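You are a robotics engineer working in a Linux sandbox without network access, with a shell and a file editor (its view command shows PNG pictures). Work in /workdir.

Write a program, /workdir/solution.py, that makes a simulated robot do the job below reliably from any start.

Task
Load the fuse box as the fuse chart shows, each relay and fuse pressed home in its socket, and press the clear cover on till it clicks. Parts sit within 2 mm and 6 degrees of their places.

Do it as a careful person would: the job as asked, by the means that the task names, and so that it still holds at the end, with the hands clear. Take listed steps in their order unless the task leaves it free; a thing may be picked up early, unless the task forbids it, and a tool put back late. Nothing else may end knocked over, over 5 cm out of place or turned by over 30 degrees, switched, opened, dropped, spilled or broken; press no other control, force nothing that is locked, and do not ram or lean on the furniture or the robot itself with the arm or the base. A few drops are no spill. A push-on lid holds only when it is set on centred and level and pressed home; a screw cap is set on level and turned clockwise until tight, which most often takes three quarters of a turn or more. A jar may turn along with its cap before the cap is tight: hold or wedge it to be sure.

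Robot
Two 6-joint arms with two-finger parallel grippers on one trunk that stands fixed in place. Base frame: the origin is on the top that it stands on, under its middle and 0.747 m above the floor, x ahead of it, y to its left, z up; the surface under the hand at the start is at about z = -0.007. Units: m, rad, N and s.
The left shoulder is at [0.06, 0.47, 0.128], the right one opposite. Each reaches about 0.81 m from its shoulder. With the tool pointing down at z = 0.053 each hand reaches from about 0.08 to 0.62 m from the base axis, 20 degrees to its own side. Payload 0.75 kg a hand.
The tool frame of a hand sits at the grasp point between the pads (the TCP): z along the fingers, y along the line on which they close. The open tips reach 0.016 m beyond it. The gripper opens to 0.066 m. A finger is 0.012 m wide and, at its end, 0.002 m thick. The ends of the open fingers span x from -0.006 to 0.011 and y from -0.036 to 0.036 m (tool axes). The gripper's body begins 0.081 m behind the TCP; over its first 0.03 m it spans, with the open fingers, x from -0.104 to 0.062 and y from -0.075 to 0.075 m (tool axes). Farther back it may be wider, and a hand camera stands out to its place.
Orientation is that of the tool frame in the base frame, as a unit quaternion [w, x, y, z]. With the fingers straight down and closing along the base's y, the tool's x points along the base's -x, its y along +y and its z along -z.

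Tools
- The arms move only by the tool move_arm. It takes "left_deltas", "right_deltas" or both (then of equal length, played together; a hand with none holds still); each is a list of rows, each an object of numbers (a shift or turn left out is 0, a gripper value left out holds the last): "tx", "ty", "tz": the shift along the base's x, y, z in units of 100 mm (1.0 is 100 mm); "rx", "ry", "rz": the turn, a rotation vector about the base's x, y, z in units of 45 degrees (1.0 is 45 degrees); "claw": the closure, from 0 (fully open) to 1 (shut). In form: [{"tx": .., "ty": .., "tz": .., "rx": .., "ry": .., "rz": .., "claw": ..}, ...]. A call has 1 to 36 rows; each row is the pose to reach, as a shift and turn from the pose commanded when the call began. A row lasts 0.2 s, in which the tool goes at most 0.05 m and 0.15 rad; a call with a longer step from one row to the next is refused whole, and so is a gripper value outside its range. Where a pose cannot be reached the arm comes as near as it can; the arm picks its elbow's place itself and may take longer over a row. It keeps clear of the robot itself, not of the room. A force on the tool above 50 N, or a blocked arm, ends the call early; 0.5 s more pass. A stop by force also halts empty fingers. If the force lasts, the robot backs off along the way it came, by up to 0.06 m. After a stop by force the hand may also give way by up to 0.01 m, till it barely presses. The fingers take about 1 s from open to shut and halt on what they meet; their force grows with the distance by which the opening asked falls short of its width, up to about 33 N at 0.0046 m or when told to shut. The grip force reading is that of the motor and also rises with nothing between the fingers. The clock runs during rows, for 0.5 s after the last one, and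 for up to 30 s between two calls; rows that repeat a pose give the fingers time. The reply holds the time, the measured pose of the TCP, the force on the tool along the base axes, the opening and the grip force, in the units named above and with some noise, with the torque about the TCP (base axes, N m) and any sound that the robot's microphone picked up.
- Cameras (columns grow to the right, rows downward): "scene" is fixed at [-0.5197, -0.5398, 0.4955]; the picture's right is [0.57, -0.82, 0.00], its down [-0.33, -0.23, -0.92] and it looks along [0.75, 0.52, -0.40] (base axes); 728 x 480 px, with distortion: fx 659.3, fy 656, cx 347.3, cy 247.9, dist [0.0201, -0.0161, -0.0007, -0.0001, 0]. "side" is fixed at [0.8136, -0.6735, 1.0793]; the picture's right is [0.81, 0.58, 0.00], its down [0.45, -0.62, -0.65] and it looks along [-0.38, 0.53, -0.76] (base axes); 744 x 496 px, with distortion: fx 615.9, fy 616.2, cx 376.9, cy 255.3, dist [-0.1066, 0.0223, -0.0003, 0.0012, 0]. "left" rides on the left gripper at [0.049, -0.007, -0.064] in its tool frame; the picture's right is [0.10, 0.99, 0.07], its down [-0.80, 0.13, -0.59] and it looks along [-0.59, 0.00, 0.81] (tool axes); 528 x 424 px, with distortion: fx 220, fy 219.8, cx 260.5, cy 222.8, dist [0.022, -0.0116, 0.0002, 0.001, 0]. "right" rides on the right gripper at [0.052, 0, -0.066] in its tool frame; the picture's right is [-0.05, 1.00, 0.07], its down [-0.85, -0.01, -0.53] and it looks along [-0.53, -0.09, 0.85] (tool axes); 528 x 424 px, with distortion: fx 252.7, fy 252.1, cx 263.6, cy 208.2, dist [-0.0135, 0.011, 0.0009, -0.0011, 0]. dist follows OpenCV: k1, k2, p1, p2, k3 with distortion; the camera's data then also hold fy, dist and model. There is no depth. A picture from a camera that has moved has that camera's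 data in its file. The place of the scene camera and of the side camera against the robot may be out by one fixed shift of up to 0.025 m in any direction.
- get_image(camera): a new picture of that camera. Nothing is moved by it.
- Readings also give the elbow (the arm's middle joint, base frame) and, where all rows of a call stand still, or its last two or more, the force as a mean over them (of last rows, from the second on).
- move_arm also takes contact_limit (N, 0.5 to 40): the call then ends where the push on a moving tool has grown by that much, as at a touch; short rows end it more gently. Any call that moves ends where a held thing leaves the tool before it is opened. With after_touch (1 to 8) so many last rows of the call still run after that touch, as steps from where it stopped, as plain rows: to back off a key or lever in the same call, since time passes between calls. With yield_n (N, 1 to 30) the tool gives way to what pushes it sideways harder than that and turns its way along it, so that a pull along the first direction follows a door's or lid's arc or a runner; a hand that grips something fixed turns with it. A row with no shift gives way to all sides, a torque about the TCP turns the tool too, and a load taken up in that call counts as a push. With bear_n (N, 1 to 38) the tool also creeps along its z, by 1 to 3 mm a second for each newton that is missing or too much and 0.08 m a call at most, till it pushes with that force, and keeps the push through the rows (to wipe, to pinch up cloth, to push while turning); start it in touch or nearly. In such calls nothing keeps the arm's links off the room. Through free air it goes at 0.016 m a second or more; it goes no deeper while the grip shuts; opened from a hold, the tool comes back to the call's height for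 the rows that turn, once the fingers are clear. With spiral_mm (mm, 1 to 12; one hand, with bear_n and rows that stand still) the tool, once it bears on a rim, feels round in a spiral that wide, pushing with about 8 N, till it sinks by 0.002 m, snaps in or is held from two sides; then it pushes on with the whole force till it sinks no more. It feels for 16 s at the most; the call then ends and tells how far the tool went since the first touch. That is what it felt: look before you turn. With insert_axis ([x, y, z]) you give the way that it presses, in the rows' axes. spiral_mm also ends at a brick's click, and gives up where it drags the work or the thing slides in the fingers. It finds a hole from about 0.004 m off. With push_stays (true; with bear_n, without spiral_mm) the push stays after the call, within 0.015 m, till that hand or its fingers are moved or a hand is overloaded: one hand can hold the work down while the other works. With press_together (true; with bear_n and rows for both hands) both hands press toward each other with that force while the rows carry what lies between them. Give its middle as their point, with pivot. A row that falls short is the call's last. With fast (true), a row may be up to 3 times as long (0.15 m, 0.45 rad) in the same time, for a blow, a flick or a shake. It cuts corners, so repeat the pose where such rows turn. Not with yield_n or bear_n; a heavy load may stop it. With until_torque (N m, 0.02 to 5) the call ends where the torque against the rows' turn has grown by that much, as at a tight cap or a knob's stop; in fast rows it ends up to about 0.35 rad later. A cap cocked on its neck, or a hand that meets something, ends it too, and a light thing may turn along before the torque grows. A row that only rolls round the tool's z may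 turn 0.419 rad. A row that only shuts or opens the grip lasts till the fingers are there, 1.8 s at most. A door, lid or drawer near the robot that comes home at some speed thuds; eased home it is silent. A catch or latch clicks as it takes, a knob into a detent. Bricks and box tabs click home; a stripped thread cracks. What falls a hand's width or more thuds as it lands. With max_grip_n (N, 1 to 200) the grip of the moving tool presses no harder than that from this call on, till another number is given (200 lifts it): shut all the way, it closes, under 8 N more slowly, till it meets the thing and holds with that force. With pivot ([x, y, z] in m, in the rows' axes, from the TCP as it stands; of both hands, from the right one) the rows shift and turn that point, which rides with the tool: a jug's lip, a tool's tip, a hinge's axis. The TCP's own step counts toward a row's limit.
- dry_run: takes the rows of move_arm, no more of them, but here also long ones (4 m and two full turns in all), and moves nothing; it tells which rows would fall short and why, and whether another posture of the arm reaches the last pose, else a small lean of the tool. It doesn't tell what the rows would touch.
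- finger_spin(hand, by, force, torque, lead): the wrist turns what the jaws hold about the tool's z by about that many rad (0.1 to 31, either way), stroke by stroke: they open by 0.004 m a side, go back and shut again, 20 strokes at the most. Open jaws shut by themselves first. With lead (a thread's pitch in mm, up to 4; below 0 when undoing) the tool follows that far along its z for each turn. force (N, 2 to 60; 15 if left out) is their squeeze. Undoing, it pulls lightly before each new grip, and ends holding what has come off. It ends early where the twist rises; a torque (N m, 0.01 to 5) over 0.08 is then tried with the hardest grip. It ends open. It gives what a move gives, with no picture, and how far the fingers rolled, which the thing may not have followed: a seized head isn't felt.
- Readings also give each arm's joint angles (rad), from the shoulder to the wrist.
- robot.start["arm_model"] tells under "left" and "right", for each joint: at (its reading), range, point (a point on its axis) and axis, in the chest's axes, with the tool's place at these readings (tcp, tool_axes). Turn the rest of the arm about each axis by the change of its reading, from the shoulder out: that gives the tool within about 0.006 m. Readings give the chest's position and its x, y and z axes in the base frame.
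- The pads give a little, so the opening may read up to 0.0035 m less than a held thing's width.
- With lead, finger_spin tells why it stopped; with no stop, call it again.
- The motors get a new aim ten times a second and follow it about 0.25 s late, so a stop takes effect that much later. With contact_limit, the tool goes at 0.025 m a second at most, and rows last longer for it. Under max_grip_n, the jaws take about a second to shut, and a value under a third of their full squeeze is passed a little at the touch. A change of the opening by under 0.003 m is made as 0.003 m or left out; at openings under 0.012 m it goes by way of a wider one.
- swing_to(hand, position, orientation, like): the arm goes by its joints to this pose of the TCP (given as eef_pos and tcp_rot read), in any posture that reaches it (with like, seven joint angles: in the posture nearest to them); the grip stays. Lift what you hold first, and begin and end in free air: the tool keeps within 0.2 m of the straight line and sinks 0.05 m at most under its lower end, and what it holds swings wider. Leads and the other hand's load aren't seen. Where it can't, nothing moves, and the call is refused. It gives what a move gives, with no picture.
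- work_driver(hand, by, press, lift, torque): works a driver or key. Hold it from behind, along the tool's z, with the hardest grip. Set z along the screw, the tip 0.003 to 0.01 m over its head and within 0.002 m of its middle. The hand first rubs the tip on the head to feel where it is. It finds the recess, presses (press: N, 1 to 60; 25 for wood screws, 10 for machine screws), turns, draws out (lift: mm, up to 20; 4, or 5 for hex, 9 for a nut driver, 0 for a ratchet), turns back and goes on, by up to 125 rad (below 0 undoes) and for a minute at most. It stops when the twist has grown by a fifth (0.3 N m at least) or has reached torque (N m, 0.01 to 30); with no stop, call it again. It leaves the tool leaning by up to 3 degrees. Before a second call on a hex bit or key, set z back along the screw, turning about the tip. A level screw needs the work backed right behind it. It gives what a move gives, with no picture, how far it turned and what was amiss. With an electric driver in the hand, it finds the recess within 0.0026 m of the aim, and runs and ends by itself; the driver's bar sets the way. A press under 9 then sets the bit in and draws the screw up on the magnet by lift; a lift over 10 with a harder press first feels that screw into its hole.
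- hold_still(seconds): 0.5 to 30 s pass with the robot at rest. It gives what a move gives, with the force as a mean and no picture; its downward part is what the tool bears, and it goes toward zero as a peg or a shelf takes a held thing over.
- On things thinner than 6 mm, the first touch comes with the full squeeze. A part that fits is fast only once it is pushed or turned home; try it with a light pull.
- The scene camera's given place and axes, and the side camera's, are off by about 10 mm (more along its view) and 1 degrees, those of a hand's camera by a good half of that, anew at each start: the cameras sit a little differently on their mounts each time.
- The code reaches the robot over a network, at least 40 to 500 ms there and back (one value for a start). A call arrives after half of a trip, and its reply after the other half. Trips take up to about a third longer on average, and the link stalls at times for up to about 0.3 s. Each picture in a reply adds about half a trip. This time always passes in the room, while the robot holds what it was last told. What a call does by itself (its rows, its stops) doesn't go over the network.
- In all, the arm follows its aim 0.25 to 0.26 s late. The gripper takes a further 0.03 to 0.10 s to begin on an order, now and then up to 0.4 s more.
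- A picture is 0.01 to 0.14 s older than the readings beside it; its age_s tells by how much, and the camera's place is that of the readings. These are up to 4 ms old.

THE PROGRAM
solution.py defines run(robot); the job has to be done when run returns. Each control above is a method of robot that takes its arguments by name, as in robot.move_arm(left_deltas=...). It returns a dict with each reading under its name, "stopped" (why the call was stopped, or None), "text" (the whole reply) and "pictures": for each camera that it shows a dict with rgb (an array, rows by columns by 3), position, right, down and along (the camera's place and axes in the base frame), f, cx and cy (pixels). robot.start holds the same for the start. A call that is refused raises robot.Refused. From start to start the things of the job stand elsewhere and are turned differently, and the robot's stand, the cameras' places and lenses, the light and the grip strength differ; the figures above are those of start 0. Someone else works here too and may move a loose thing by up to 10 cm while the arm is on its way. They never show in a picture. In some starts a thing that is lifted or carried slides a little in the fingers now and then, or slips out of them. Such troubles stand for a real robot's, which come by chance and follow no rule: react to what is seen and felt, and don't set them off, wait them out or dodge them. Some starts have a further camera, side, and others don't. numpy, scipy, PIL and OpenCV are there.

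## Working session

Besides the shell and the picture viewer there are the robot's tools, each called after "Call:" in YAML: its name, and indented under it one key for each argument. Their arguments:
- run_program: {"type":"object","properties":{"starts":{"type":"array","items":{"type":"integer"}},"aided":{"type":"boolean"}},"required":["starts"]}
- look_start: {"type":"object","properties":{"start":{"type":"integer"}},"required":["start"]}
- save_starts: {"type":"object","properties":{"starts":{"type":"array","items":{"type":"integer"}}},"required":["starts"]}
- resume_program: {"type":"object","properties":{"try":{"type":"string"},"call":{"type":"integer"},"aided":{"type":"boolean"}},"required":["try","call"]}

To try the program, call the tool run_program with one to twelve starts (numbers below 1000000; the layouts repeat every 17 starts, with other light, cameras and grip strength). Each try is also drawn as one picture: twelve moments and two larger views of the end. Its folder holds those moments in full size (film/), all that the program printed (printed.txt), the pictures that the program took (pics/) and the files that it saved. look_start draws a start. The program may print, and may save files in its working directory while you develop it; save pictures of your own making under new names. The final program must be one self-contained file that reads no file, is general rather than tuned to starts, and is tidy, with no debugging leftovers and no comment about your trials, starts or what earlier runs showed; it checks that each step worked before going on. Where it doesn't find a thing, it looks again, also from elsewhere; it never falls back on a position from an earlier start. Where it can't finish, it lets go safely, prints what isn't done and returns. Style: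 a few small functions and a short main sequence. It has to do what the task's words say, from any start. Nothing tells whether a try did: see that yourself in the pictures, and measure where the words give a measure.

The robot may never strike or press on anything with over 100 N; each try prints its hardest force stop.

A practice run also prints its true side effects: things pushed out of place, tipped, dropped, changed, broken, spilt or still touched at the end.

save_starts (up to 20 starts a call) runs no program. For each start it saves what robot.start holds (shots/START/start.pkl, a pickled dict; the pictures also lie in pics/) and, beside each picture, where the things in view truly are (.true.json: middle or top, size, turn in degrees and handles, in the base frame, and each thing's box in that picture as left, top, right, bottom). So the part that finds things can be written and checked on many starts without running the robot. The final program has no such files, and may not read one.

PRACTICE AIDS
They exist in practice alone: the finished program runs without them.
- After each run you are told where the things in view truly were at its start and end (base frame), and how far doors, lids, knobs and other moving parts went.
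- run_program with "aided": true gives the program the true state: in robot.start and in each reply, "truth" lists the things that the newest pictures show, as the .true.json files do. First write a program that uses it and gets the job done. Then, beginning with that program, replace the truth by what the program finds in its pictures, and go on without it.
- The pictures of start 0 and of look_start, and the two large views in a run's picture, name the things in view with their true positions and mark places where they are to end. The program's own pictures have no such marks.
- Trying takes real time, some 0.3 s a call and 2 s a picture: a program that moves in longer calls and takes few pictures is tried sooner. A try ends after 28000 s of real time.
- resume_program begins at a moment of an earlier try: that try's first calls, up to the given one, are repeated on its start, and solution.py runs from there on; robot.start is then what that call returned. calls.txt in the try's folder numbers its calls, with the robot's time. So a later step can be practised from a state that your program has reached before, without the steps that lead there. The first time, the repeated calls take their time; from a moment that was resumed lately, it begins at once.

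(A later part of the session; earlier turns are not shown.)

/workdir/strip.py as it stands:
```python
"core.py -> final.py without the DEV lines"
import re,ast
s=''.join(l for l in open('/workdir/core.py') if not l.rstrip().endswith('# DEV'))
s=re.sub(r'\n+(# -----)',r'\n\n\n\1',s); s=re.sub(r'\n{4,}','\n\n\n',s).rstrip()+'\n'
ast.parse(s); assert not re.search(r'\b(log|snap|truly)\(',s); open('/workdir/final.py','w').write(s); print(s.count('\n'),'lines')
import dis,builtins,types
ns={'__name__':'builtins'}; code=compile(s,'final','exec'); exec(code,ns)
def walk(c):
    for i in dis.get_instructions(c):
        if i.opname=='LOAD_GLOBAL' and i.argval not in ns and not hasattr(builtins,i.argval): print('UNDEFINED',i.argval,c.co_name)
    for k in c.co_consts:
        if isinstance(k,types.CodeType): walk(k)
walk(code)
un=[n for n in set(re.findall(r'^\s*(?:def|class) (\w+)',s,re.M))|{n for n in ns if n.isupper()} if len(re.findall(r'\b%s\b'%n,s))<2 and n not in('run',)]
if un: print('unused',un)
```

```bash
cd /workdir && wc -l src/*.py && cat solution.py && cat build.sh && cat src/h_do.py
```

```text
  113 src/a_geometry.py
  191 src/b_arm.py
  158 src/c_box.py
  137 src/d_room.py
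  284 src/e_parts.py
  240 src/f_bench.py
  201 src/g_plan.py
  458 src/h_do.py
 1782 total
import sys; sys.path.insert(0,'/workdir')
from ex import *
def run(robot): full(robot,tries=6,stop=False)
#!/bin/bash
cd /workdir; cat src/[a-y]_*.py > core.py
python strip.py
# ---------------------------------------------------------------- looking round

SURVEY = [(0.08, 0.3), (0.11, 0.1), (0.29, 0.07), (0.49, 0.07), (0.49, 0.24), (0.29, 0.23), (0.2, 0.38), (0.32, 0.43), (0.48, 0.4)]
# Bearing and lean of the camera, its distance and the wrist's roll for the pictures that calibrate an arm.
BOX_VIEWS = [(0, 0, 0.2, -140), (180, 35, 0.24, -90), (90, 30, 0.24, -50), (0, 15, 0.22, 0), (180, 45, 0.26, 0),
             (-90, 30, 0.24, 20), (0, 0, 0.2, 70), (180, 30, 0.3, 110), (0, 0, 0.24, 140)]


def park(space, arm):
    if norm((arm.place() - parked(arm))[:3, 3]) > 0.05:
        space.travel(arm, parked(arm))


def survey(space, arm, wish=Z):
    return [space.look(arm, np.array([x, y * arm.side, 0]), 0.27, wish) for x, y in SURVEY]


def find_box(space, arm):
    for x, y in ((0.3, 0), (0.22, 0.08), (0.38, -0.08)):
        T, points = search_box(space.look(arm, np.array([x, y, 0]), 0.33, roll=arm.side))
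        if len(points) > 250:
            return pose(T[:3, 3] * (1, 1, 0), Z * heading(T[:, 0]))
    raise Trouble("the fuse box was not found")


def set_up(arms):
    """Calibrates both arms on the box and finds what is on the table."""
    space, views, box = Space(unseen_heights()), {}, None
    for arm, other in zip(arms, arms[::-1]):
        arm.other = other
        arm.reset()
    for arm in arms:
        park(space, arm.other)
        views[arm] = survey(space, arm)
        box = find_box(space, arm) if box is None else box
        for bearing, lean, distance, roll in BOX_VIEWS:
            wish = slant(heading(box[:3, 3] - shoulder(arm.side)) + np.radians(bearing), np.radians(lean))
            views[arm].append(space.look(arm, box[:3, 3] + 0.04 * Z, distance, wish, np.radians(roll)))
    bench = Bench(arms, *calibrate(arms, sum(views.values(), []), box))
    for arm in arms:
        calibrate_roll(arm, views[arm])
        balance_colours(arm, views[arm], bench.box.T, bench.scale)
    bench.take_stock(sum(views.values(), []))
    return bench


def look_again(bench):
    """Looks the table over anew, each time from another side."""
    bench.rounds += 1
    log('  again')  # DEV
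    space, views = Space(np.maximum(bench.fixed, bench.table + 0.09)), []
    for arm in bench.arms:
        park(space, arm.other)
        views += survey(space, arm, slant(2.4 * (bench.rounds - 1), 0.3))
    bench.take_stock(views)


def examine(bench, part):
    """Finds a part's pose from close by, from sides where nothing is in the way; gives its tone."""
    arm, space, centre, views = bench.nearest(part.T), bench.space(), carry(part.T, part.centre), []
    park(space, arm.other)
    others = bench.space(part)
    ways = [way for way in SLANTS if others.gap(centre + way * np.arange(6, 120, 3)[:, None] * MM, 4) > 0] or SLANTS
    out = heading(centre - shoulder(arm.side)) + 0.3 * bench.whim()
    for bearing in (1.6, -1.6, 3.1, 0):
        views.append(space.look(arm, centre, 0.14, slant(out + bearing, 0.45), ways=ways))
        if len(views) > 1:
            T, sure = fit_part(part, views, centre, bench.ground, part.T)
            log('  examine', sure, (T - part.T)[:3, 3] * 1e3, T[2, :3] * 100, 'z', (carry(T, part.centre)[2] - bench.table - part.size[1] / 2) * 1e3)  # DEV
            if not 0.1 < sure < 0.65:
                break
    snap('examine', views, part, T)  # DEV
    tone = part.tone_in(views, T)
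    nearest = min((other for other in bench.parts if other.looks == part.looks), key=lambda other: abs(other.tone - tone))
    if sure < 0.38 or part.compared and nearest.colour != part.colour:
        bench.doubted.append((part.name, centre))
        bench.stale = True
        raise Trouble(f"the {part.name} is not where it was seen")
    part.T = T
    return tone


def compare_colours(bench, kin):
    """Tells red, orange, tan and yellow fuses apart by seeing all of them from close by."""
    found = sorted(((examine(bench, part), part.T) for part in kin), key=lambda seen: seen[0])
    log('  tones', [round(f[0]) for f in found])  # DEV
    for part, (tone, T) in zip(sorted(kin, key=lambda part: part.tone), found):
        part.tone, part.T, part.compared = tone, T, True


def examine_cover(bench, arm):
    cover, space = bench.cover, bench.space()
    park(space, arm.other)
    out = heading(cover.T[:3, 3] - shoulder(arm.side))
    views = [space.look(arm, cover.T[:3, 3], 0.3, slant(out + bearing, 0.3), roll) for bearing, roll in ((1.6, -1), (3.1, 0), (-1.6, 1))]
    T, share = bench.settle(cover, views, cover.T)
    snap('examine', views, cover, T)  # DEV
    if share < 0.4:
        bench.stale = True
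        raise Trouble("the cover is not where it was seen")
    cover.T = cover.rest = T


def height_in_socket(bench, part, views):
    """How far the pictures show a part to stand above its seat; infinite if it is not upright in its socket."""
    seat = bench.box.T @ part.socket
    guesses = [raised(seat, height) for height in np.linspace(0, part.blade, 4)]
    T, sure = best_fit(part, views, guesses, (MM, MM, 0.002, 0.05, 0.05, 0.03))
    off = inv(seat) @ T
    log('  seat', part.name, sure, off[:3, 3] * 1e3, np.degrees(turn_of(off)), truly(views[0].arm, part, seat)); snap('seat', views, part, T)  # DEV
    return off[2, 3] if sure > 0.25 and norm(off[:2, 3]) < 0.002 and off[2, 2] > 0.97 else np.inf


def look_at_box(bench, place):
    space, arm = bench.space(), bench.nearest(pose(place))
    park(space, arm.other)
    views = [space.look(arm, place, 0.17, slant(heading(-bench.box.T[:, 1]) + bearing, 0.7)) for bearing in (-0.7, 0.7, 3)]
    bench.track_box(views)
    return views


# ---------------------------------------------------------------- handling things

def take_hold(arm, thing, T, view):
    """Notes that an arm holds a thing which has about this pose, squared between the pads."""
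    held = inv(arm.place()) @ T
    axis = abs(held[1, :3]).argmax()
    arm.held = nudged(held, np.r_[0, 0, 0, np.cross(held[:3, axis], Y * np.sign(held[1, axis]))])
    ends = carry(arm.held, thing.corners)[..., 1]
    arm.held[1, 3] -= (ends.min() + ends.max()) / 2
    arm.load, arm.last_seen, thing.T = thing, view, None


def check_hold(arm, pushed=False):
    """Looks whether the held thing has slid in the fingers, and gives the picture.

    That only shows a shift across the line of sight, which is taken for a slide the way that the thing hung or was pushed.
    """
    thing, view = arm.load, arm.look()
    first = arm.last_seen or view
    tool = arm.place(first.q)
    across = unit(np.cross(Y, carry(arm.held, thing.centre) - arm.mount[:3, 3]))
    shift, match = shift_between(first, view, thing, tool @ arm.held, tool[:3, :3] @ across)
    snap('first', [first], thing, tool @ arm.held)  # DEV
    if abs(shift) > 0.6 * MM:
        ways = -unit(np.linspace(tool[2, :3], arm.place()[2, :3], 7)) * (-1 if pushed else 1)
        slide = min((way * shift / (way @ across) for way in ways), key=lambda s: abs(norm(s) - 0.0035) + 0.006 * (s @ ways[3] < 0))
        arm.held = pose(slide if 1.1 * MM < abs(shift) and norm(slide) < 0.012 else across * shift) @ arm.held
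    arm.last_seen = view
    log('  hold', float(match), shift * 1e3, 'SLID' * int(abs(shift) > 0.6 * MM), truly(arm, thing, arm.place() @ arm.held)); snap('hold', [view], thing, arm.place() @ arm.held)  # DEV
    if arm.width() < 0.002 or match < 0.35:
        raise Trouble(f"the {thing.name} is no longer held as it was")
    return view


def sight_held(giver, view, others):
    """The pose of a held part, by the holding hand's picture and at last by the other hand's alone."""
    guesses = [giver.place() @ giver.held @ pose(shift) for shift in lattice((0, -4, -4), (0, 4, 4), 4) * MM]
    T, sure = best_fit(giver.load, [view, *others], guesses, (0.002,) * 3 + (0.01,) * 3)
    D = inv(giver.place() @ giver.held) @ T; T2, s2 = refine_pose(giver.load, others, T, (0.0007,) * 3 + (0.005,) * 3); log('  both', sure, D[:3, 3] * 1e3, s2, (inv(T) @ T2)[:3, 3] * 1e3, truly(giver, giver.load, T2)); snap('both', [view, *others], giver.load, T2)  # DEV
    if sure < 0.3:
        raise Trouble(f"the {giver.load.name} is no longer held as it was")
    return refine_pose(giver.load, others, T, (0.0007,) * 3 + (0.005,) * 3)[0]


def pinch(arm, thing, T, grip):
    """Brings the open fingers round a thing that has this pose, and shuts them on it."""
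    opening = arm.width()
    arm.hone(T @ grip.T, (1.2, 1.2, 0.8))
    log('  down', (arm.place() - T @ grip.T)[:3, 3] * 1e3, arm.reading('contact_force'))  # DEV
    if (arm.place() - T @ grip.T)[2, 3] > min(1.2 * thing.halves[1, 1], 0.005):
        raise Trouble(f"the fingers did not get round the {thing.name}")
    arm.grip(0)
    log('  width', (arm.width() - grip.width) * 1e3, float(arm.reading('gripper_force')))  # DEV
    if not -0.004 - thing.blade * (grip.axis == 2) < arm.width() - grip.width < 0.002:
        arm.grip(opening)
        raise Trouble(f"the {thing.name} did not sit right in the fingers")


def draw_out(bench, arm):
    """Lifts a part that stood upright, and rocks it for as long as a rack that it sticks in comes along."""
    start, blade = arm.place(), arm.load.blade
    for axis in (Y, X, Z) * 2:
        arm.glide(raised(start, blade + 0.002), 0.2)
        view, T = arm.look(), arm.place() @ arm.held
        arm.glide(raised(start, blade + 0.012), 0.2)
        if not rides_along(view, arm.look(), bench.space().maps[0]):
            return
        bench.stale = True
        path = [arm.solve(raised(T, 0.004) @ spin(axis, angle) @ inv(arm.held)) for angle in (0.12, -0.12) * 5 + (0,)]
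        arm.play([q + arm.sag(q) for q in path], 0.7)
    arm.glide(start)
    let_go(arm, 0.01)
    raise Trouble("a part sticks in its rack")


def grasp(bench, thing, arm, grip, opening):
    """Comes down on a thing, pinches it and lifts it."""
    space, T = bench.space(thing), thing.T @ grip.T
    park(bench.space(), arm.other)
    bench.space().travel(arm, space.above(arm, raised(T, 0.01), finger_points(opening)), opening)
    up = unit(Z - T[2, 1] * T[:3, 1])
    hover = pose(up * (carry(thing.T, thing.corners)[..., 2].max() + 0.003 - carry(T, TIP)[2]))
    arm.hone(hover @ T, (1, 1, 3))
    view, hidden = arm.look(), space.hides(thing, T @ arm.mount)
    now, share = refine_pose(thing, [] if hidden else [view], thing.T, (0.0005,) * 3 + (0.003,) * 3, (5, 3, 2))
    log('  hover', share, likeness(thing, [view], now), (now - thing.T)[:3, 3] * 1e3, (arm.place() - hover @ T)[:3, 3] * 1e3, 'hidden' * int(hidden)); snap('hover', [view], thing, now)  # DEV
    if not hidden and share + likeness(thing, [view], now) / 4 < 0.2:
        raise Trouble(f"the {thing.name} has moved")
    pinch(arm, thing, now, grip)
    take_hold(arm, thing, now, None if hidden else arm.look())
    if thing is not bench.cover and now[2, 2] > 0.9:
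        draw_out(bench, arm)
    arm.glide(space.above(arm, arm.place(), front_points(arm)), 0.4)
    check_hold(arm)


def let_go(arm, spare):
    arm.relax()
    arm.load.T, arm.load = arm.place() @ arm.held, None
    arm.grip(arm.width() + spare)


def take_over(taker, giver, grip, hover):
    """Comes onto the part that the other hand holds out and pinches it; that hand lets go and sees how it then sits."""
    part, views = giver.load, [taker.look(giver)]
    taker.glide(giver.place() @ giver.held @ hover)
    T, before = sight_held(giver, giver.last_seen, views + [taker.look(giver)]), giver.place()
    bias = inv(T) @ fit_between_pads(part, giver.last_seen, T @ grip.T, T)[0]
    taker.hone(T @ hover, (1, 1, 3))
    pinch(taker, part, T, grip)
    take_hold(taker, part, giver.place() @ inv(before) @ T, None)
    giver.load = None
    giver.grip(giver.width() + 0.014)
    giver.glide(giver.place() @ pose(-Z * 0.035))
    guess, view = taker.place() @ taker.held @ bias, giver.look(taker)
    T, sure = fit_between_pads(part, view, taker.place(), guess)
    log('  taken', sure, (inv(guess) @ T)[:3, 3] * 1e3, np.degrees(norm(turn_of(inv(guess) @ T)))); snap('taken', [view], part, T)  # DEV
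    if sure > 0.33 and norm((T - guess)[:3, 3]) > MM:
        taker.held = taker.held @ inv(guess) @ T
    taker.last_seen = taker.look(giver)


def hand_over(bench, giver):
    """Passes the held part to the other hand if that is the better way; gives the arm that holds the part then."""
    part, taker, ways = giver.load, giver.other, Ways(bench, giver.load)
    cost, grip = next(ways.by_other_hand(giver, giver.held, giver.width()), (np.inf, None))
    if cost >= ways.as_held(giver) or (T := choose_meeting(bench, giver, grip)) is None:
        return giver
    ways.space.travel(giver, T @ inv(giver.held))
    check_hold(giver)
    T, space = giver.place() @ giver.held, ways.space.beside(giver)
    grip = next((grip for _, grip in ways.by_other_hand(giver, giver.held, giver.width())
                 if all(taker.reaches(T @ raised(grip.T, up)) for up in (0, 0.07))), None)
    if grip is None:
        return giver
    log('  meet', T[:3, 3] * 1e3, np.arccos(T[2, 2]), grip.cost, np.degrees(np.arccos(giver.held[2, :3] @ grip.T[:3, 2])))  # DEV
    hover = raised(grip.T, part.size[2] + 0.003 - carry(grip.T, TIP)[2])
    away = {giver: giver.place() @ pose(-Z * 0.075), taker: T @ raised(hover, 0.06)}
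    space.travel(taker, away[taker], grip.width + 0.012)
    try:
        take_over(taker, giver, grip, hover)
    finally:
        free = taker if taker.load is None else giver
        free.glide(away[free], 0.5)
        park(bench.space().beside(free.other), free)
    return taker


def set_down(bench, arm):
    space = bench.space()
    T = bench.cover.rest @ inv(arm.held) if arm.load is bench.cover else choose_rest(bench, arm)
    above = space.above(arm, T, front_points(arm))
    log('  rest', T[:3, 3] * 1e3)  # DEV
    space.travel(arm, above)
    arm.glide(raised(T, -MM))
    let_go(arm, 0.014)
    arm.glide(above, 0.5)


def bear_down(arm, T, least, most):
    """Lowers the tool through a pose and presses harder and harder until it clicks; gives how deep it got.

    It gives up where a firm push leaves it short of the least depth, or where it sinks beyond the most.
    """
    arm.heard = ""
    with suppress(Trouble):
        arm.dip((arm.place() - T)[2, 3] + 0.004)
        for push in (11, 20, 28, 35, 41, 46):
            depth, force = (T - arm.place())[2, 3], arm.reading("contact_force")
            log('  push', push, (arm.place() - T)[:3, 3] * 1e3, arm.reading('contact_force'))  # DEV
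            if arm.clicked() or push > 25 and depth < least or depth > most or norm(force) > 40:
                break
            arm.glide(raised(T, -depth - 0.004), 0.2, push)
        log('  push', push, (arm.place() - T)[:3, 3] * 1e3, arm.reading('contact_force'), arm.heard)  # DEV
    arm.relax()
    return (T - arm.place())[2, 3]


def seen_in_slots(bench, arm):
    part = arm.load
    with suppress(Trouble):
        box = bench.track_box([check_hold(arm, pushed=True)], 0.012)
        off = (inv(box @ part.socket) @ arm.place() @ arm.held)[:3, 3]
        log('  rim', off * 1e3, truly(arm, part, raised(box @ part.socket, part.blade)), truly(arm, bench.box, box))  # DEV
        return norm(off[:2]) < 0.0025 and -0.003 < off[2] < part.blade - 0.004
    return False


def sticks(bench, arm):
    """Draws the held thing up a little, and lowers it again if the box comes along."""
    start, view = arm.place(), arm.look()
    arm.glide(raised(start, 0.01), 0.2)
    if not rides_along(view, arm.look(), bench.space().maps[0]):
        return False
    arm.glide(start, 0.2)
    return True


def insert(bench, arm, turn):
    """Sets the held thing into its place, and lets go once it has clicked or stands in its slots."""
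    thing, space = arm.load, bench.space()

    def tool_at(box, height):
        return raised(box @ thing.socket @ turn, thing.blade + height) @ inv(arm.held)

    above = space.above(arm, tool_at(bench.box.T, 0), front_points(arm))
    space.travel(arm, above)
    views = [check_hold(arm)]
    box = bench.track_box(views)
    for _ in range(4):
        arm.glide(tool_at(box, 0.008), 0.4)
        box, views = bench.track_box([check_hold(arm), *views], 0.0045), []
        T = tool_at(box @ pose(np.r_[bench.whim(), bench.whim(), 0] * 0.4 * MM), 0)
        arm.hone(arm.place(arm.swung(arm.solve(T), 0.004)), (0.6, 0.6, 3))
        D = inv(box @ thing.socket @ turn) @ arm.place() @ arm.held; log('  over', D[:3, 3] * 1e3 - Z * thing.blade * 1e3, np.degrees(turn_of(D)), truly(arm, bench.box, box))  # DEV
        depth = bear_down(arm, T, thing.blade / 2 - 0.003, thing.blade + 0.003)
        thing.home, slid = arm.clicked(), depth > thing.blade + 0.002
        thing.seated = thing.home or thing is not bench.cover and not slid and seen_in_slots(bench, arm) or sticks(bench, arm)
        if thing.seated:
            let_go(arm, 0.008 if "fuse" in thing.name else 0.005)
            return arm.glide(above, 0.4)
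        if slid:
            arm.held = inv(raised(T, -depth)) @ T @ arm.held
            break
    raise Trouble(f"the {thing.name} did not go into its place")


def press(bench, part):
    """Presses with the shut fingertips across the head of a part that stands in its socket."""
    space, seat = bench.space(), bench.box.T @ part.socket
    for lean, roll, arm in product(np.radians(sorted(range(-40, 41, 8), key=abs)), (np.pi / 2, -np.pi / 2), bench.arms):
        T = seat @ pose(Z * part.size[2], Y * lean) @ spin(Z, roll) @ DOWN @ pose(-TIP)
        if space.admits(arm, T) and arm.reaches(raised(T, 0.05), 0.15):
            park(space, arm.other)
            space.travel(arm, raised(T, 0.05), 0)
            arm.hone(raised(T, part.blade / 2 + 0.005), (1, 1, 3))
            log('  press', arm.name, np.degrees(lean))  # DEV
            bear_down(arm, raised(T, part.blade), -0.003, part.blade + 0.004)
            part.home = arm.clicked()
            arm.glide(raised(T, 0.05), 0.4)
            break
    if not part.home:
        height = height_in_socket(bench, part, look_at_box(bench, carry(seat, part.centre)))
        part.home = height < 0.0012
        part.seated = part.home or height < part.blade - 0.0017 and bench.setbacks % 3 < 2


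def back_off(bench):
    """Raises hands that are low, and sets down what they still hold."""
    for arm in bench.arms:
        if arm.width() < 0.002:
            arm.load = None
        space = bench.space()
        if space.clearance(arm, arm.read(), front_points(arm)) < 0.012:
            arm.glide(space.above(arm, arm.place(), front_points(arm)))
        if arm.load is not None:
            set_down(bench, arm)


# ---------------------------------------------------------------- the job

TRIES = 10


@contextmanager
def troubles_told(robot):
    """Ends a step that has gone wrong, and tells why."""
    try:
        yield
    except (Trouble, robot.Refused, ValueError, cv2.error) as trouble:
        log('  TROUBLE', trouble if isinstance(trouble, Trouble) else 'BUG ' + __import__('traceback').format_exc())  # DEV
        print(f"A step failed: {str(trouble)[:70]}")


def load_part(bench, part):
    """Takes a part to its socket, or to a free spot if it needs another grip first."""
    kin = [other for other in bench.parts if other.looks == part.looks]
    if bench.stale or part.T is None or not part.compared and any(other.T is None for other in kin):
        return look_again(bench)
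    if not part.compared:
        compare_colours(bench, kin)
    examine(bench, part)
    arm, grip, opening = choose_grip(bench, part)
    grasp(bench, part, arm, grip, opening)
    arm = hand_over(bench, arm)
    turn = seat_for(bench, bench.space(), arm, part, arm.held, 0)
    if turn is None or not bench.setbacks and DETOUR < Ways(bench, part).as_held(arm) < np.inf:
        set_down(bench, arm)
    else:
        insert(bench, arm, turn)


def load_cover(bench, cover):
    if bench.stale or cover.T is None:
        return look_again(bench)
    examine_cover(bench, choose_cover_grip(bench)[0])
    arm, grip, turn = choose_cover_grip(bench)
    grasp(bench, cover, arm, grip, 0.03)
    insert(bench, arm, turn)


def bring_home(bench, thing, load):
    """Works at a thing until it has clicked home or is seen to be down."""
    for attempt in range(TRIES):
        if not thing.home:
            bench.setbacks = max(attempt - 1, 0)
            log(thing.name, bench.arms[0].robot.time, 'call', bench.arms[0].robot.n)  # DEV
            with troubles_told(bench.arms[0].robot):
                back_off(bench)
                (press if thing.seated else load)(bench, thing)


def finish(bench):
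    """Lets go of what is held, takes both hands away and tells what is left undone."""
    with troubles_told(bench.arms[0].robot):
        back_off(bench)
    for arm in bench.arms:
        with troubles_told(arm.robot):
            park(bench.space(), arm)
    undone = [thing.name for thing in (*bench.parts, bench.cover) if not thing.home]
    print("Not done: " + ", ".join(undone) if undone else "The fuse box is loaded and its cover is on.")


def run(robot):
    arms, bench = [Arm(robot, "left"), Arm(robot, "right")], None
    for _ in range(3):
        with troubles_told(robot):
            bench = bench or set_up(arms)
    if bench is None:
        return print("Not done: the whole job")
    for part in bench.parts * 2:
        bring_home(bench, part, load_part)
    if all(part.home for part in bench.parts):
        bring_home(bench, bench.cover, load_cover)
    finish(bench)
def snap(*what): pass  # DEV
def truly(*what): return ''  # DEV
```

```bash
cd /workdir && cat src/f_bench.py
```

```text
# ---------------------------------------------------------------- what stands where

BOX, LEDGE, COVER, HANDLE = (212, 138, 30), 22, (212, 138, 54), (59, 10, 20)
RACKS = [((214, 164), [("power", 60 * i, 54.5) for i in (-1, 0, 1)] + [("micro", 30 * i, 4.5) for i in (-1, 1)]
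          + [("large", 42 * i, -42.5) for i in range(-2, 3)]),
         ((216, 71), [("small", 34 * (i - 2.5), 5.6) for i in range(6)])]

Fit = namedtuple("Fit", "sure T centre like tone")
FIELD = (GRID[..., 0] > -0.05) & (abs(GRID[..., 1]) < 0.6)


def votes(views, z):
    """For each colour, a map of the share of the pictures that show it at this height."""
    tally, cells = np.zeros((len(LABELS), *CELLS), np.float32), np.indices(CELLS)
    for view in views:
        warp = view.K @ inv(view.T)[:3] @ [[0, CELL, CORNER[0]], [CELL, 0, CORNER[1]], [0, 0, z], [0, 0, 1]]
        labels = cv2.warpPerspective(labels_of(view), warp, CELLS[::-1], flags=cv2.WARP_INVERSE_MAP)
        slope = ((GRID - view.T[:2, 3])**2).sum(2) / (view.T[2, 3] - z)**2
        ahead = warp[2, 0] * cells[1] + warp[2, 1] * cells[0] + warp[2, 2] > 0
        tally[labels, *cells] += ahead / (1 + slope)**3
    return dict(zip(LABELS[1:], tally[1:] / (tally[1:].sum(0) + 0.05)))


def best_views(views, point, count=6):
    """The nearest and steepest pictures that show a point."""
    showing = [v for v in views if labels_at(v, point + lattice((-.015, -.015, 0), (.015, .015, 0), 1)[None]).all()]
    showing.sort(key=lambda v: norm((v.T[:3, 3] - point) * (2, 2, 1)))
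    return showing[:2] + [v for v in showing[2:count] if unit(v.T[:3, 3] - point)[2] > 0.6]


def find_slab(evidence, size, z):
    """The level pose at which a rectangle covers most of a map."""
    best = (-np.inf, None)
    for angle in np.radians(np.arange(0, 180, 3)):
        patch = np.zeros((81, 81), np.float32)
        corners = carry(spin(Z, angle), lattice(-size / 2, size / 2, 1))[:, 1::-1] / CELL / 2 + 40
        cv2.fillConvexPoly(patch, cv2.convexHull(np.int32(corners * 16)), 1, shift=4)
        _, cover, _, at = cv2.minMaxLoc(cv2.filter2D(np.float32(evidence[::2, ::2]), -1, patch / patch.sum()))
        if cover > best[0]:
            best = cover, pose((*GRID[2 * at[1], 2 * at[0]], z), Z * angle)
    return best[1]


def match_marks(marks, T, reach):
    """The level pose near another at which marked edges lie on the most contrast."""
    shifts, turns = lattice((-reach, -reach, 0), (reach, reach, 0), 0.0015), np.arange(-8 * reach, 8 * reach, 0.017)
    contrast = np.zeros((len(turns), len(shifts)))
    for (i, turn), (view, image, points, _, outward) in product(enumerate(turns), marks):
        sides = [carry(T @ spin(Z, turn), points + outward * out)[::2] + shifts[:, None] for out in (-MM, MM)]
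        fall = np.subtract(*(sample(image, view.pixels(side)) for side in sides))
        contrast[i] += np.tanh(fall / 30 if fall.ndim == 2 else norm(fall, axis=2) / 80).sum(1)
    turn, shift = divmod(contrast.argmax(), len(shifts))
    return pose(shifts[shift]) @ T @ spin(Z, turns[turn])


def fit_marks(marks, T):
    """Lays marked edges onto their images; gives the pose and the share of them that is found."""
    x, spread = np.zeros(6), (0.003, 0.003, 0.0005, 0.002, 0.002, 0.03)
    for reach in (4, 2, 1.5):
        now, found = nudged(T, x), []
        for view, image, points, along, outward in marks:
            uv, normal, fall = edges_near(view, image, carry(now, points), along @ now[:3, :3].T, outward @ now[:3, :3].T, reach)
            found.append((view, *(a[fall > 5] for a in (points, uv, normal))))
        x = least_squares(lambda x: np.r_[edge_misses(found, nudged(T, x)), x / spread / 2], x, x_scale=spread,
                          loss="cauchy", f_scale=reach / 4, max_nfev=12).x
    T = nudged(T, x)
    return T, np.sum(abs(edge_misses(found, T)) < 0.7) / max(sum(len(mark[2]) for mark in marks), 60)


def socket_blocks(sockets):
    return [(x, y, 0, *SOCKET_TOP[kind], z, worth()) for kind, _, (x, y, z) in sockets]


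def raise_heights(heights, thing):
    """Enters a thing into a map of heights."""
    for corners in carry(thing.T, thing.corners):
        patch = np.zeros(CELLS, np.uint8)
        cv2.fillConvexPoly(patch, cv2.convexHull(np.int32((corners[:, :2] - CORNER)[:, ::-1] / CELL * 16)), 1, shift=4)
        np.maximum(heights, corners[:, 2].max(), out=heights, where=patch > 0)


def robot_heights():
    """The arms' bases and the camera's pole."""
    off = abs(abs(GRID - (0.06, 0)) - (0, 0.47))
    base, pole = norm(off, axis=2), norm(np.maximum(GRID, (0, -1)), axis=2)
    return np.select([pole < 0.035, pole < 0.058, base < 0.075, (off.max(2) < 0.1) & (off.sum(2) < 0.145), off.max(2) < 0.11],
                     [0.5, 0.07, 0.2, 0.022, 0.002], -1)


class Cover(Shape):
    """The clear cover with its handle; its rim goes round the box's deck as a blade goes into a slot."""

    def __init__(self, scale):
        super().__init__([(0, 0, 0, *COVER, worth(0, tint=1)), (0, 0, COVER[2], *HANDLE, worth(black=1))], scale)
        self.name, self.socket, self.blade = "cover", pose(Z * LEDGE * MM * scale), (BOX[2] - LEDGE) * MM * scale
        self.centre, self.size, self.rest = self.middles[1], np.ptp(self.corners, axis=(0, 1)), None


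class Bench:
    """The table and all that is on it."""

    def __init__(self, arms, box, scale):
        self.arms, self.scale, self.table, self.random = arms, scale, box[2, 3], np.random.default_rng(0)
        self.doubted, self.stale, self.rounds, self.setbacks = [], False, 0, 0
        self.parts = [Part(*socket, scale) for socket in SOCKETS]
        self.box = Shape([(0, 0, 0, *BOX, worth()), (0, 0, 0, 248, 26, 5, worth()), *socket_blocks(SOCKETS)], scale)
        self.box.T, self.cover, self.fixed, self.ground, self.bare = box, Cover(scale), None, None, None

    def heights(self, things, ground=None):
        heights = np.full(CELLS, self.table, np.float32) if ground is None else ground.copy()
        for thing in things:
            if thing.T is not None:
                raise_heights(heights, thing)
        return heights

    def space(self, without=None):
        return Space(self.heights([t for t in (self.box, self.cover, *self.parts) if t is not without], self.fixed))

    def nearest(self, T):
        return min(self.arms, key=lambda arm: norm(T[:3, 3] - shoulder(arm.side)))

    def whim(self):
        """Noise for the costs of choices, so that one that has failed is not made over and over."""
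        return self.random.normal() * min(self.setbacks, 4)

    def take_stock(self, views):
        """Finds the box, signs, racks, cover and loose parts in the pictures."""
        floor, top = votes(views, self.table), votes(views, self.table + 0.03)
        self.bare = floor["table"] + floor["tint"] > 0.4
        near = norm(GRID - self.box.T[:2, 3], axis=2) < 0.26
        slab = find_slab((top["black"] - top["table"] - top["tint"] - top["white"]) * near, self.box.halves[0] * 2, self.table)
        self.box.T = max(slab, slab @ spin(Z, np.pi), key=lambda T: T[:, 0] @ self.box.T[:, 0])
        self.track_box(best_views(views, slab[:3, 3], 4), 0.021)
        boxed = self.heights([self.box]) > self.table + MM
        tinted = sum(level["tint"] - 3 * level["table"] for level in (floor, votes(views, self.table + 0.055)))
        self.cover.T = self.settle(self.cover, views, find_slab(tinted * ~boxed, self.cover.halves[0] * 2, self.table))[0]
        signs, racks, white = self.sign_heights(floor), [], votes(views, self.table + 0.01)
        field = FIELD & (robot_heights() < 0.04) & (signs < self.table + 0.002)
        white = np.where(field & ~boxed, white["white"] + white["grey"] - 2 * white["table"], -1)
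        for size, places in RACKS:
            racks.append(self.find_rack(views, white, size, places))
            white[self.heights(racks) > self.table + MM] = -1
        self.fixed = self.heights(racks, np.maximum(robot_heights(), signs))
        self.ground = np.where(field, self.heights([self.box], self.fixed), self.table)
        self.find_parts(views, field)
        self.stale = False

    def box_marks(self, view):
        """The edges of the sockets and of the bright seated parts that a picture shows, each with the image to find them in."""
        T, arm = self.box.T, view.arm
        screens = [(part, T @ part.socket) for part in self.parts if part.seated]
        outlines = [np.array(part.outline(view, S)) for part, S in screens if part.colour != "black"]
        screens += [(arm.load, arm.place(view.q) @ arm.held)] if isinstance(arm.load, Part) else []
        sockets = box_edges() * [[[self.scale]], [[1]], [[1]]]
        parts = (np.hstack([sockets[:, :0], *outlines]) - [[T[:3, 3]], [0 * X], [0 * X]]) @ T[:3, :3]
        for image, edges in ((view.rgb.mean(2, dtype=np.float32), sockets), (np.float32(view.rgb), parts)):
            points = carry(T, edges[0] + (edges[2] + Z / 2) * 0.2 * MM)
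            hidden = [thing.crossings(view, S, carry(inv(S), points))[1].any(1) for thing, S in (*screens, (self.box, T))]
            if len(points) and (free := ~np.any(hidden, 0) & (labels_at(view, points[None])[0] > 0)).any():
                yield view, image, *edges[:, free]

    def track_box(self, views, reach=0.009):
        """Finds the box, which slides easily, within a reach of where it was."""
        marks = [mark for view in views for mark in self.box_marks(view)]
        T, share = max((fit_marks(marks, T) for T in (self.box.T, match_marks(marks, self.box.T, reach))), key=lambda fit: fit[1])
        log('  box', (T - self.box.T)[:3, 3] * 1e3, np.degrees(turn_of(T @ inv(self.box.T))[2]), share, sum(len(mark[2]) for mark in marks))  # DEV
        if share < 0.3:
            self.stale = True
            raise Trouble("the box is not where it was")
        self.box.T = pose((*T[:2, 3], self.table), Z * heading(T[:, 0]))
        for thing in (*self.parts, self.cover):
            thing.T = self.box.T @ thing.socket if thing.seated else thing.T
        return T

    def settle(self, shape, views, T):
        """Refines the pose of a big thing that stands level."""
        near = best_views(views, T[:3, 3], 8)
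        fits = [refine_pose(shape, near, T @ pose(shift), (0.02, 0.02, 3e-4, 1e-3, 1e-3, 0.1), (6, 4, 3, 2, 1.5))
                for shift in lattice((-0.006, -0.006, 0), (0.006, 0.006, 0), 0.0061)]
        log('settle', max(f[1] for f in fits), (max(fits, key=lambda fit: fit[1])[0] - T)[:3, 3] * 1e3)  # DEV
        return max(fits, key=lambda fit: fit[1])

    def sign_heights(self, floor):
        """The signs lean back from where the table is last seen."""
        seen = ndimage.binary_opening(floor["table"] + floor["tint"] > 0.3, np.ones((3, 3)))
        pieces, _ = ndimage.label(ndimage.grey_opening(~seen & (GRID[..., 0] > 0.36), (25, 25)))
        sign = np.isin(pieces, pieces[-1]) & (pieces > 0)
        rise = np.minimum(np.cumsum(np.maximum.accumulate(sign), 0) * CELL * 1.9, 0.32)
        return self.table + ndimage.maximum_filter1d(rise, 9, 1)

    def find_rack(self, views, white, size, places):
        sockets = [(kind, None, np.array([x, y, BLADE[kind][2] + 11.5])) for kind, x, y in places]
        rack = Shape([(0, 0, 0, *size, 10, worth()), *socket_blocks(sockets)], self.scale)
        T = self.settle(rack, views, find_slab(white, rack.halves[0] * 2, self.table))[0]
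        edges = box_edges(sockets) * [[[self.scale]], [[1]], [[1]]]
        marks = [(view, view.rgb.mean(2, dtype=np.float32), *edges) for view in best_views(views, T[:3, 3], 4)]
        rack.T = max((fit_marks(marks, T @ spin(Z, turn)) for turn in (0, np.pi)), key=lambda fit: fit[1])[0]
        log('rack', [round(fit_marks(marks, T @ spin(Z, turn))[1], 2) for turn in (0, np.pi)], (rack.T - T)[:3, 3] * 1e3)  # DEV
        return rack

    def spots(self, levels, label, field):
        """Where a part of this colour may be."""
        maps = np.array([ndimage.uniform_filter(level[label], 7 if label in ("black", "grey") else 4)
                         for level in levels.values()])
        evidence = maps.max(0) * field
        if label in ("black", "grey"):
            evidence *= ndimage.maximum_filter(np.max([level["warm"] for level in levels.values()], 0) * field, 25) > 0.35
        evidence = ndimage.gaussian_filter(evidence, 2)
        for _ in range(26 if label == "warm" else 14):
            i, j = np.unravel_index(evidence.argmax(), CELLS)
            if evidence[i, j] > 0.12:
                around = maps[:, i - 8:i + 9, j - 8:j + 9]
                yield np.r_[GRID[i, j], list(levels)[(around**3).sum((1, 2)).argmax()]]
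            evidence[norm(GRID - GRID[i, j], axis=2) < 0.02] = 0

    def find_parts(self, views, field):
        """Shares out among the loose parts the fits that no surer one overlaps."""
        loose, fits, kept = [part for part in self.parts if not part.seated], [], []
        levels = {z: votes(views, z) for z in self.table + np.array([4, 13, 22, 33, 46][:4 + self.rounds]) * MM}
        # Nothing lies on the box until something has been carried over it.
        taken = self.heights([p for p in self.parts if p.seated] if self.rounds else [self.box]) > self.table + 0.02
        for like in {part.looks: part for part in loose}.values():
            for spot in self.spots(levels, like.looks[1], field & ~ndimage.binary_dilation(taken, iterations=2)):
                if near := best_views(views, spot):
                    T, sure = fit_part(like, near, spot, self.ground)
                    if not taken[cell_of(carry(T, like.centre))]:
                        fits.append(Fit(sure, T, carry(T, like.centre), like, like.tone_in(near, T)))
        for fit in sorted(fits, key=lambda fit: -fit.sure):
            if all(norm(fit.centre - k.centre) > 0.35 * (fit.like.size[0] + k.like.size[0]) for k in kept):
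                kept.append(fit)
        merit = np.full((len(loose), len(kept) + len(loose)), 0.15)
        for (i, part), (j, fit) in product(enumerate(loose), enumerate(kept)):
            doubts = sum(name == part.name and norm(place - fit.centre) < 0.02 for name, place in self.doubted)
            merit[i, j] = (part.looks == fit.like.looks) * (fit.sure - 0.2 * doubts - ((fit.tone - part.tone) / 35)**2)
        for part, j in zip(loose, linear_sum_assignment(-merit)[1]):
            part.T = kept[j].T if j < len(kept) else None
            if part.T is not None: part.sure, part.off = kept[j].sure, kept[j].tone - part.tone  # DEV
        log('  spare', [(k.like.looks, round(k.sure, 2)) for k in kept if k.sure > .3 and not any(p.T is k.T for p in loose)])  # DEV
```

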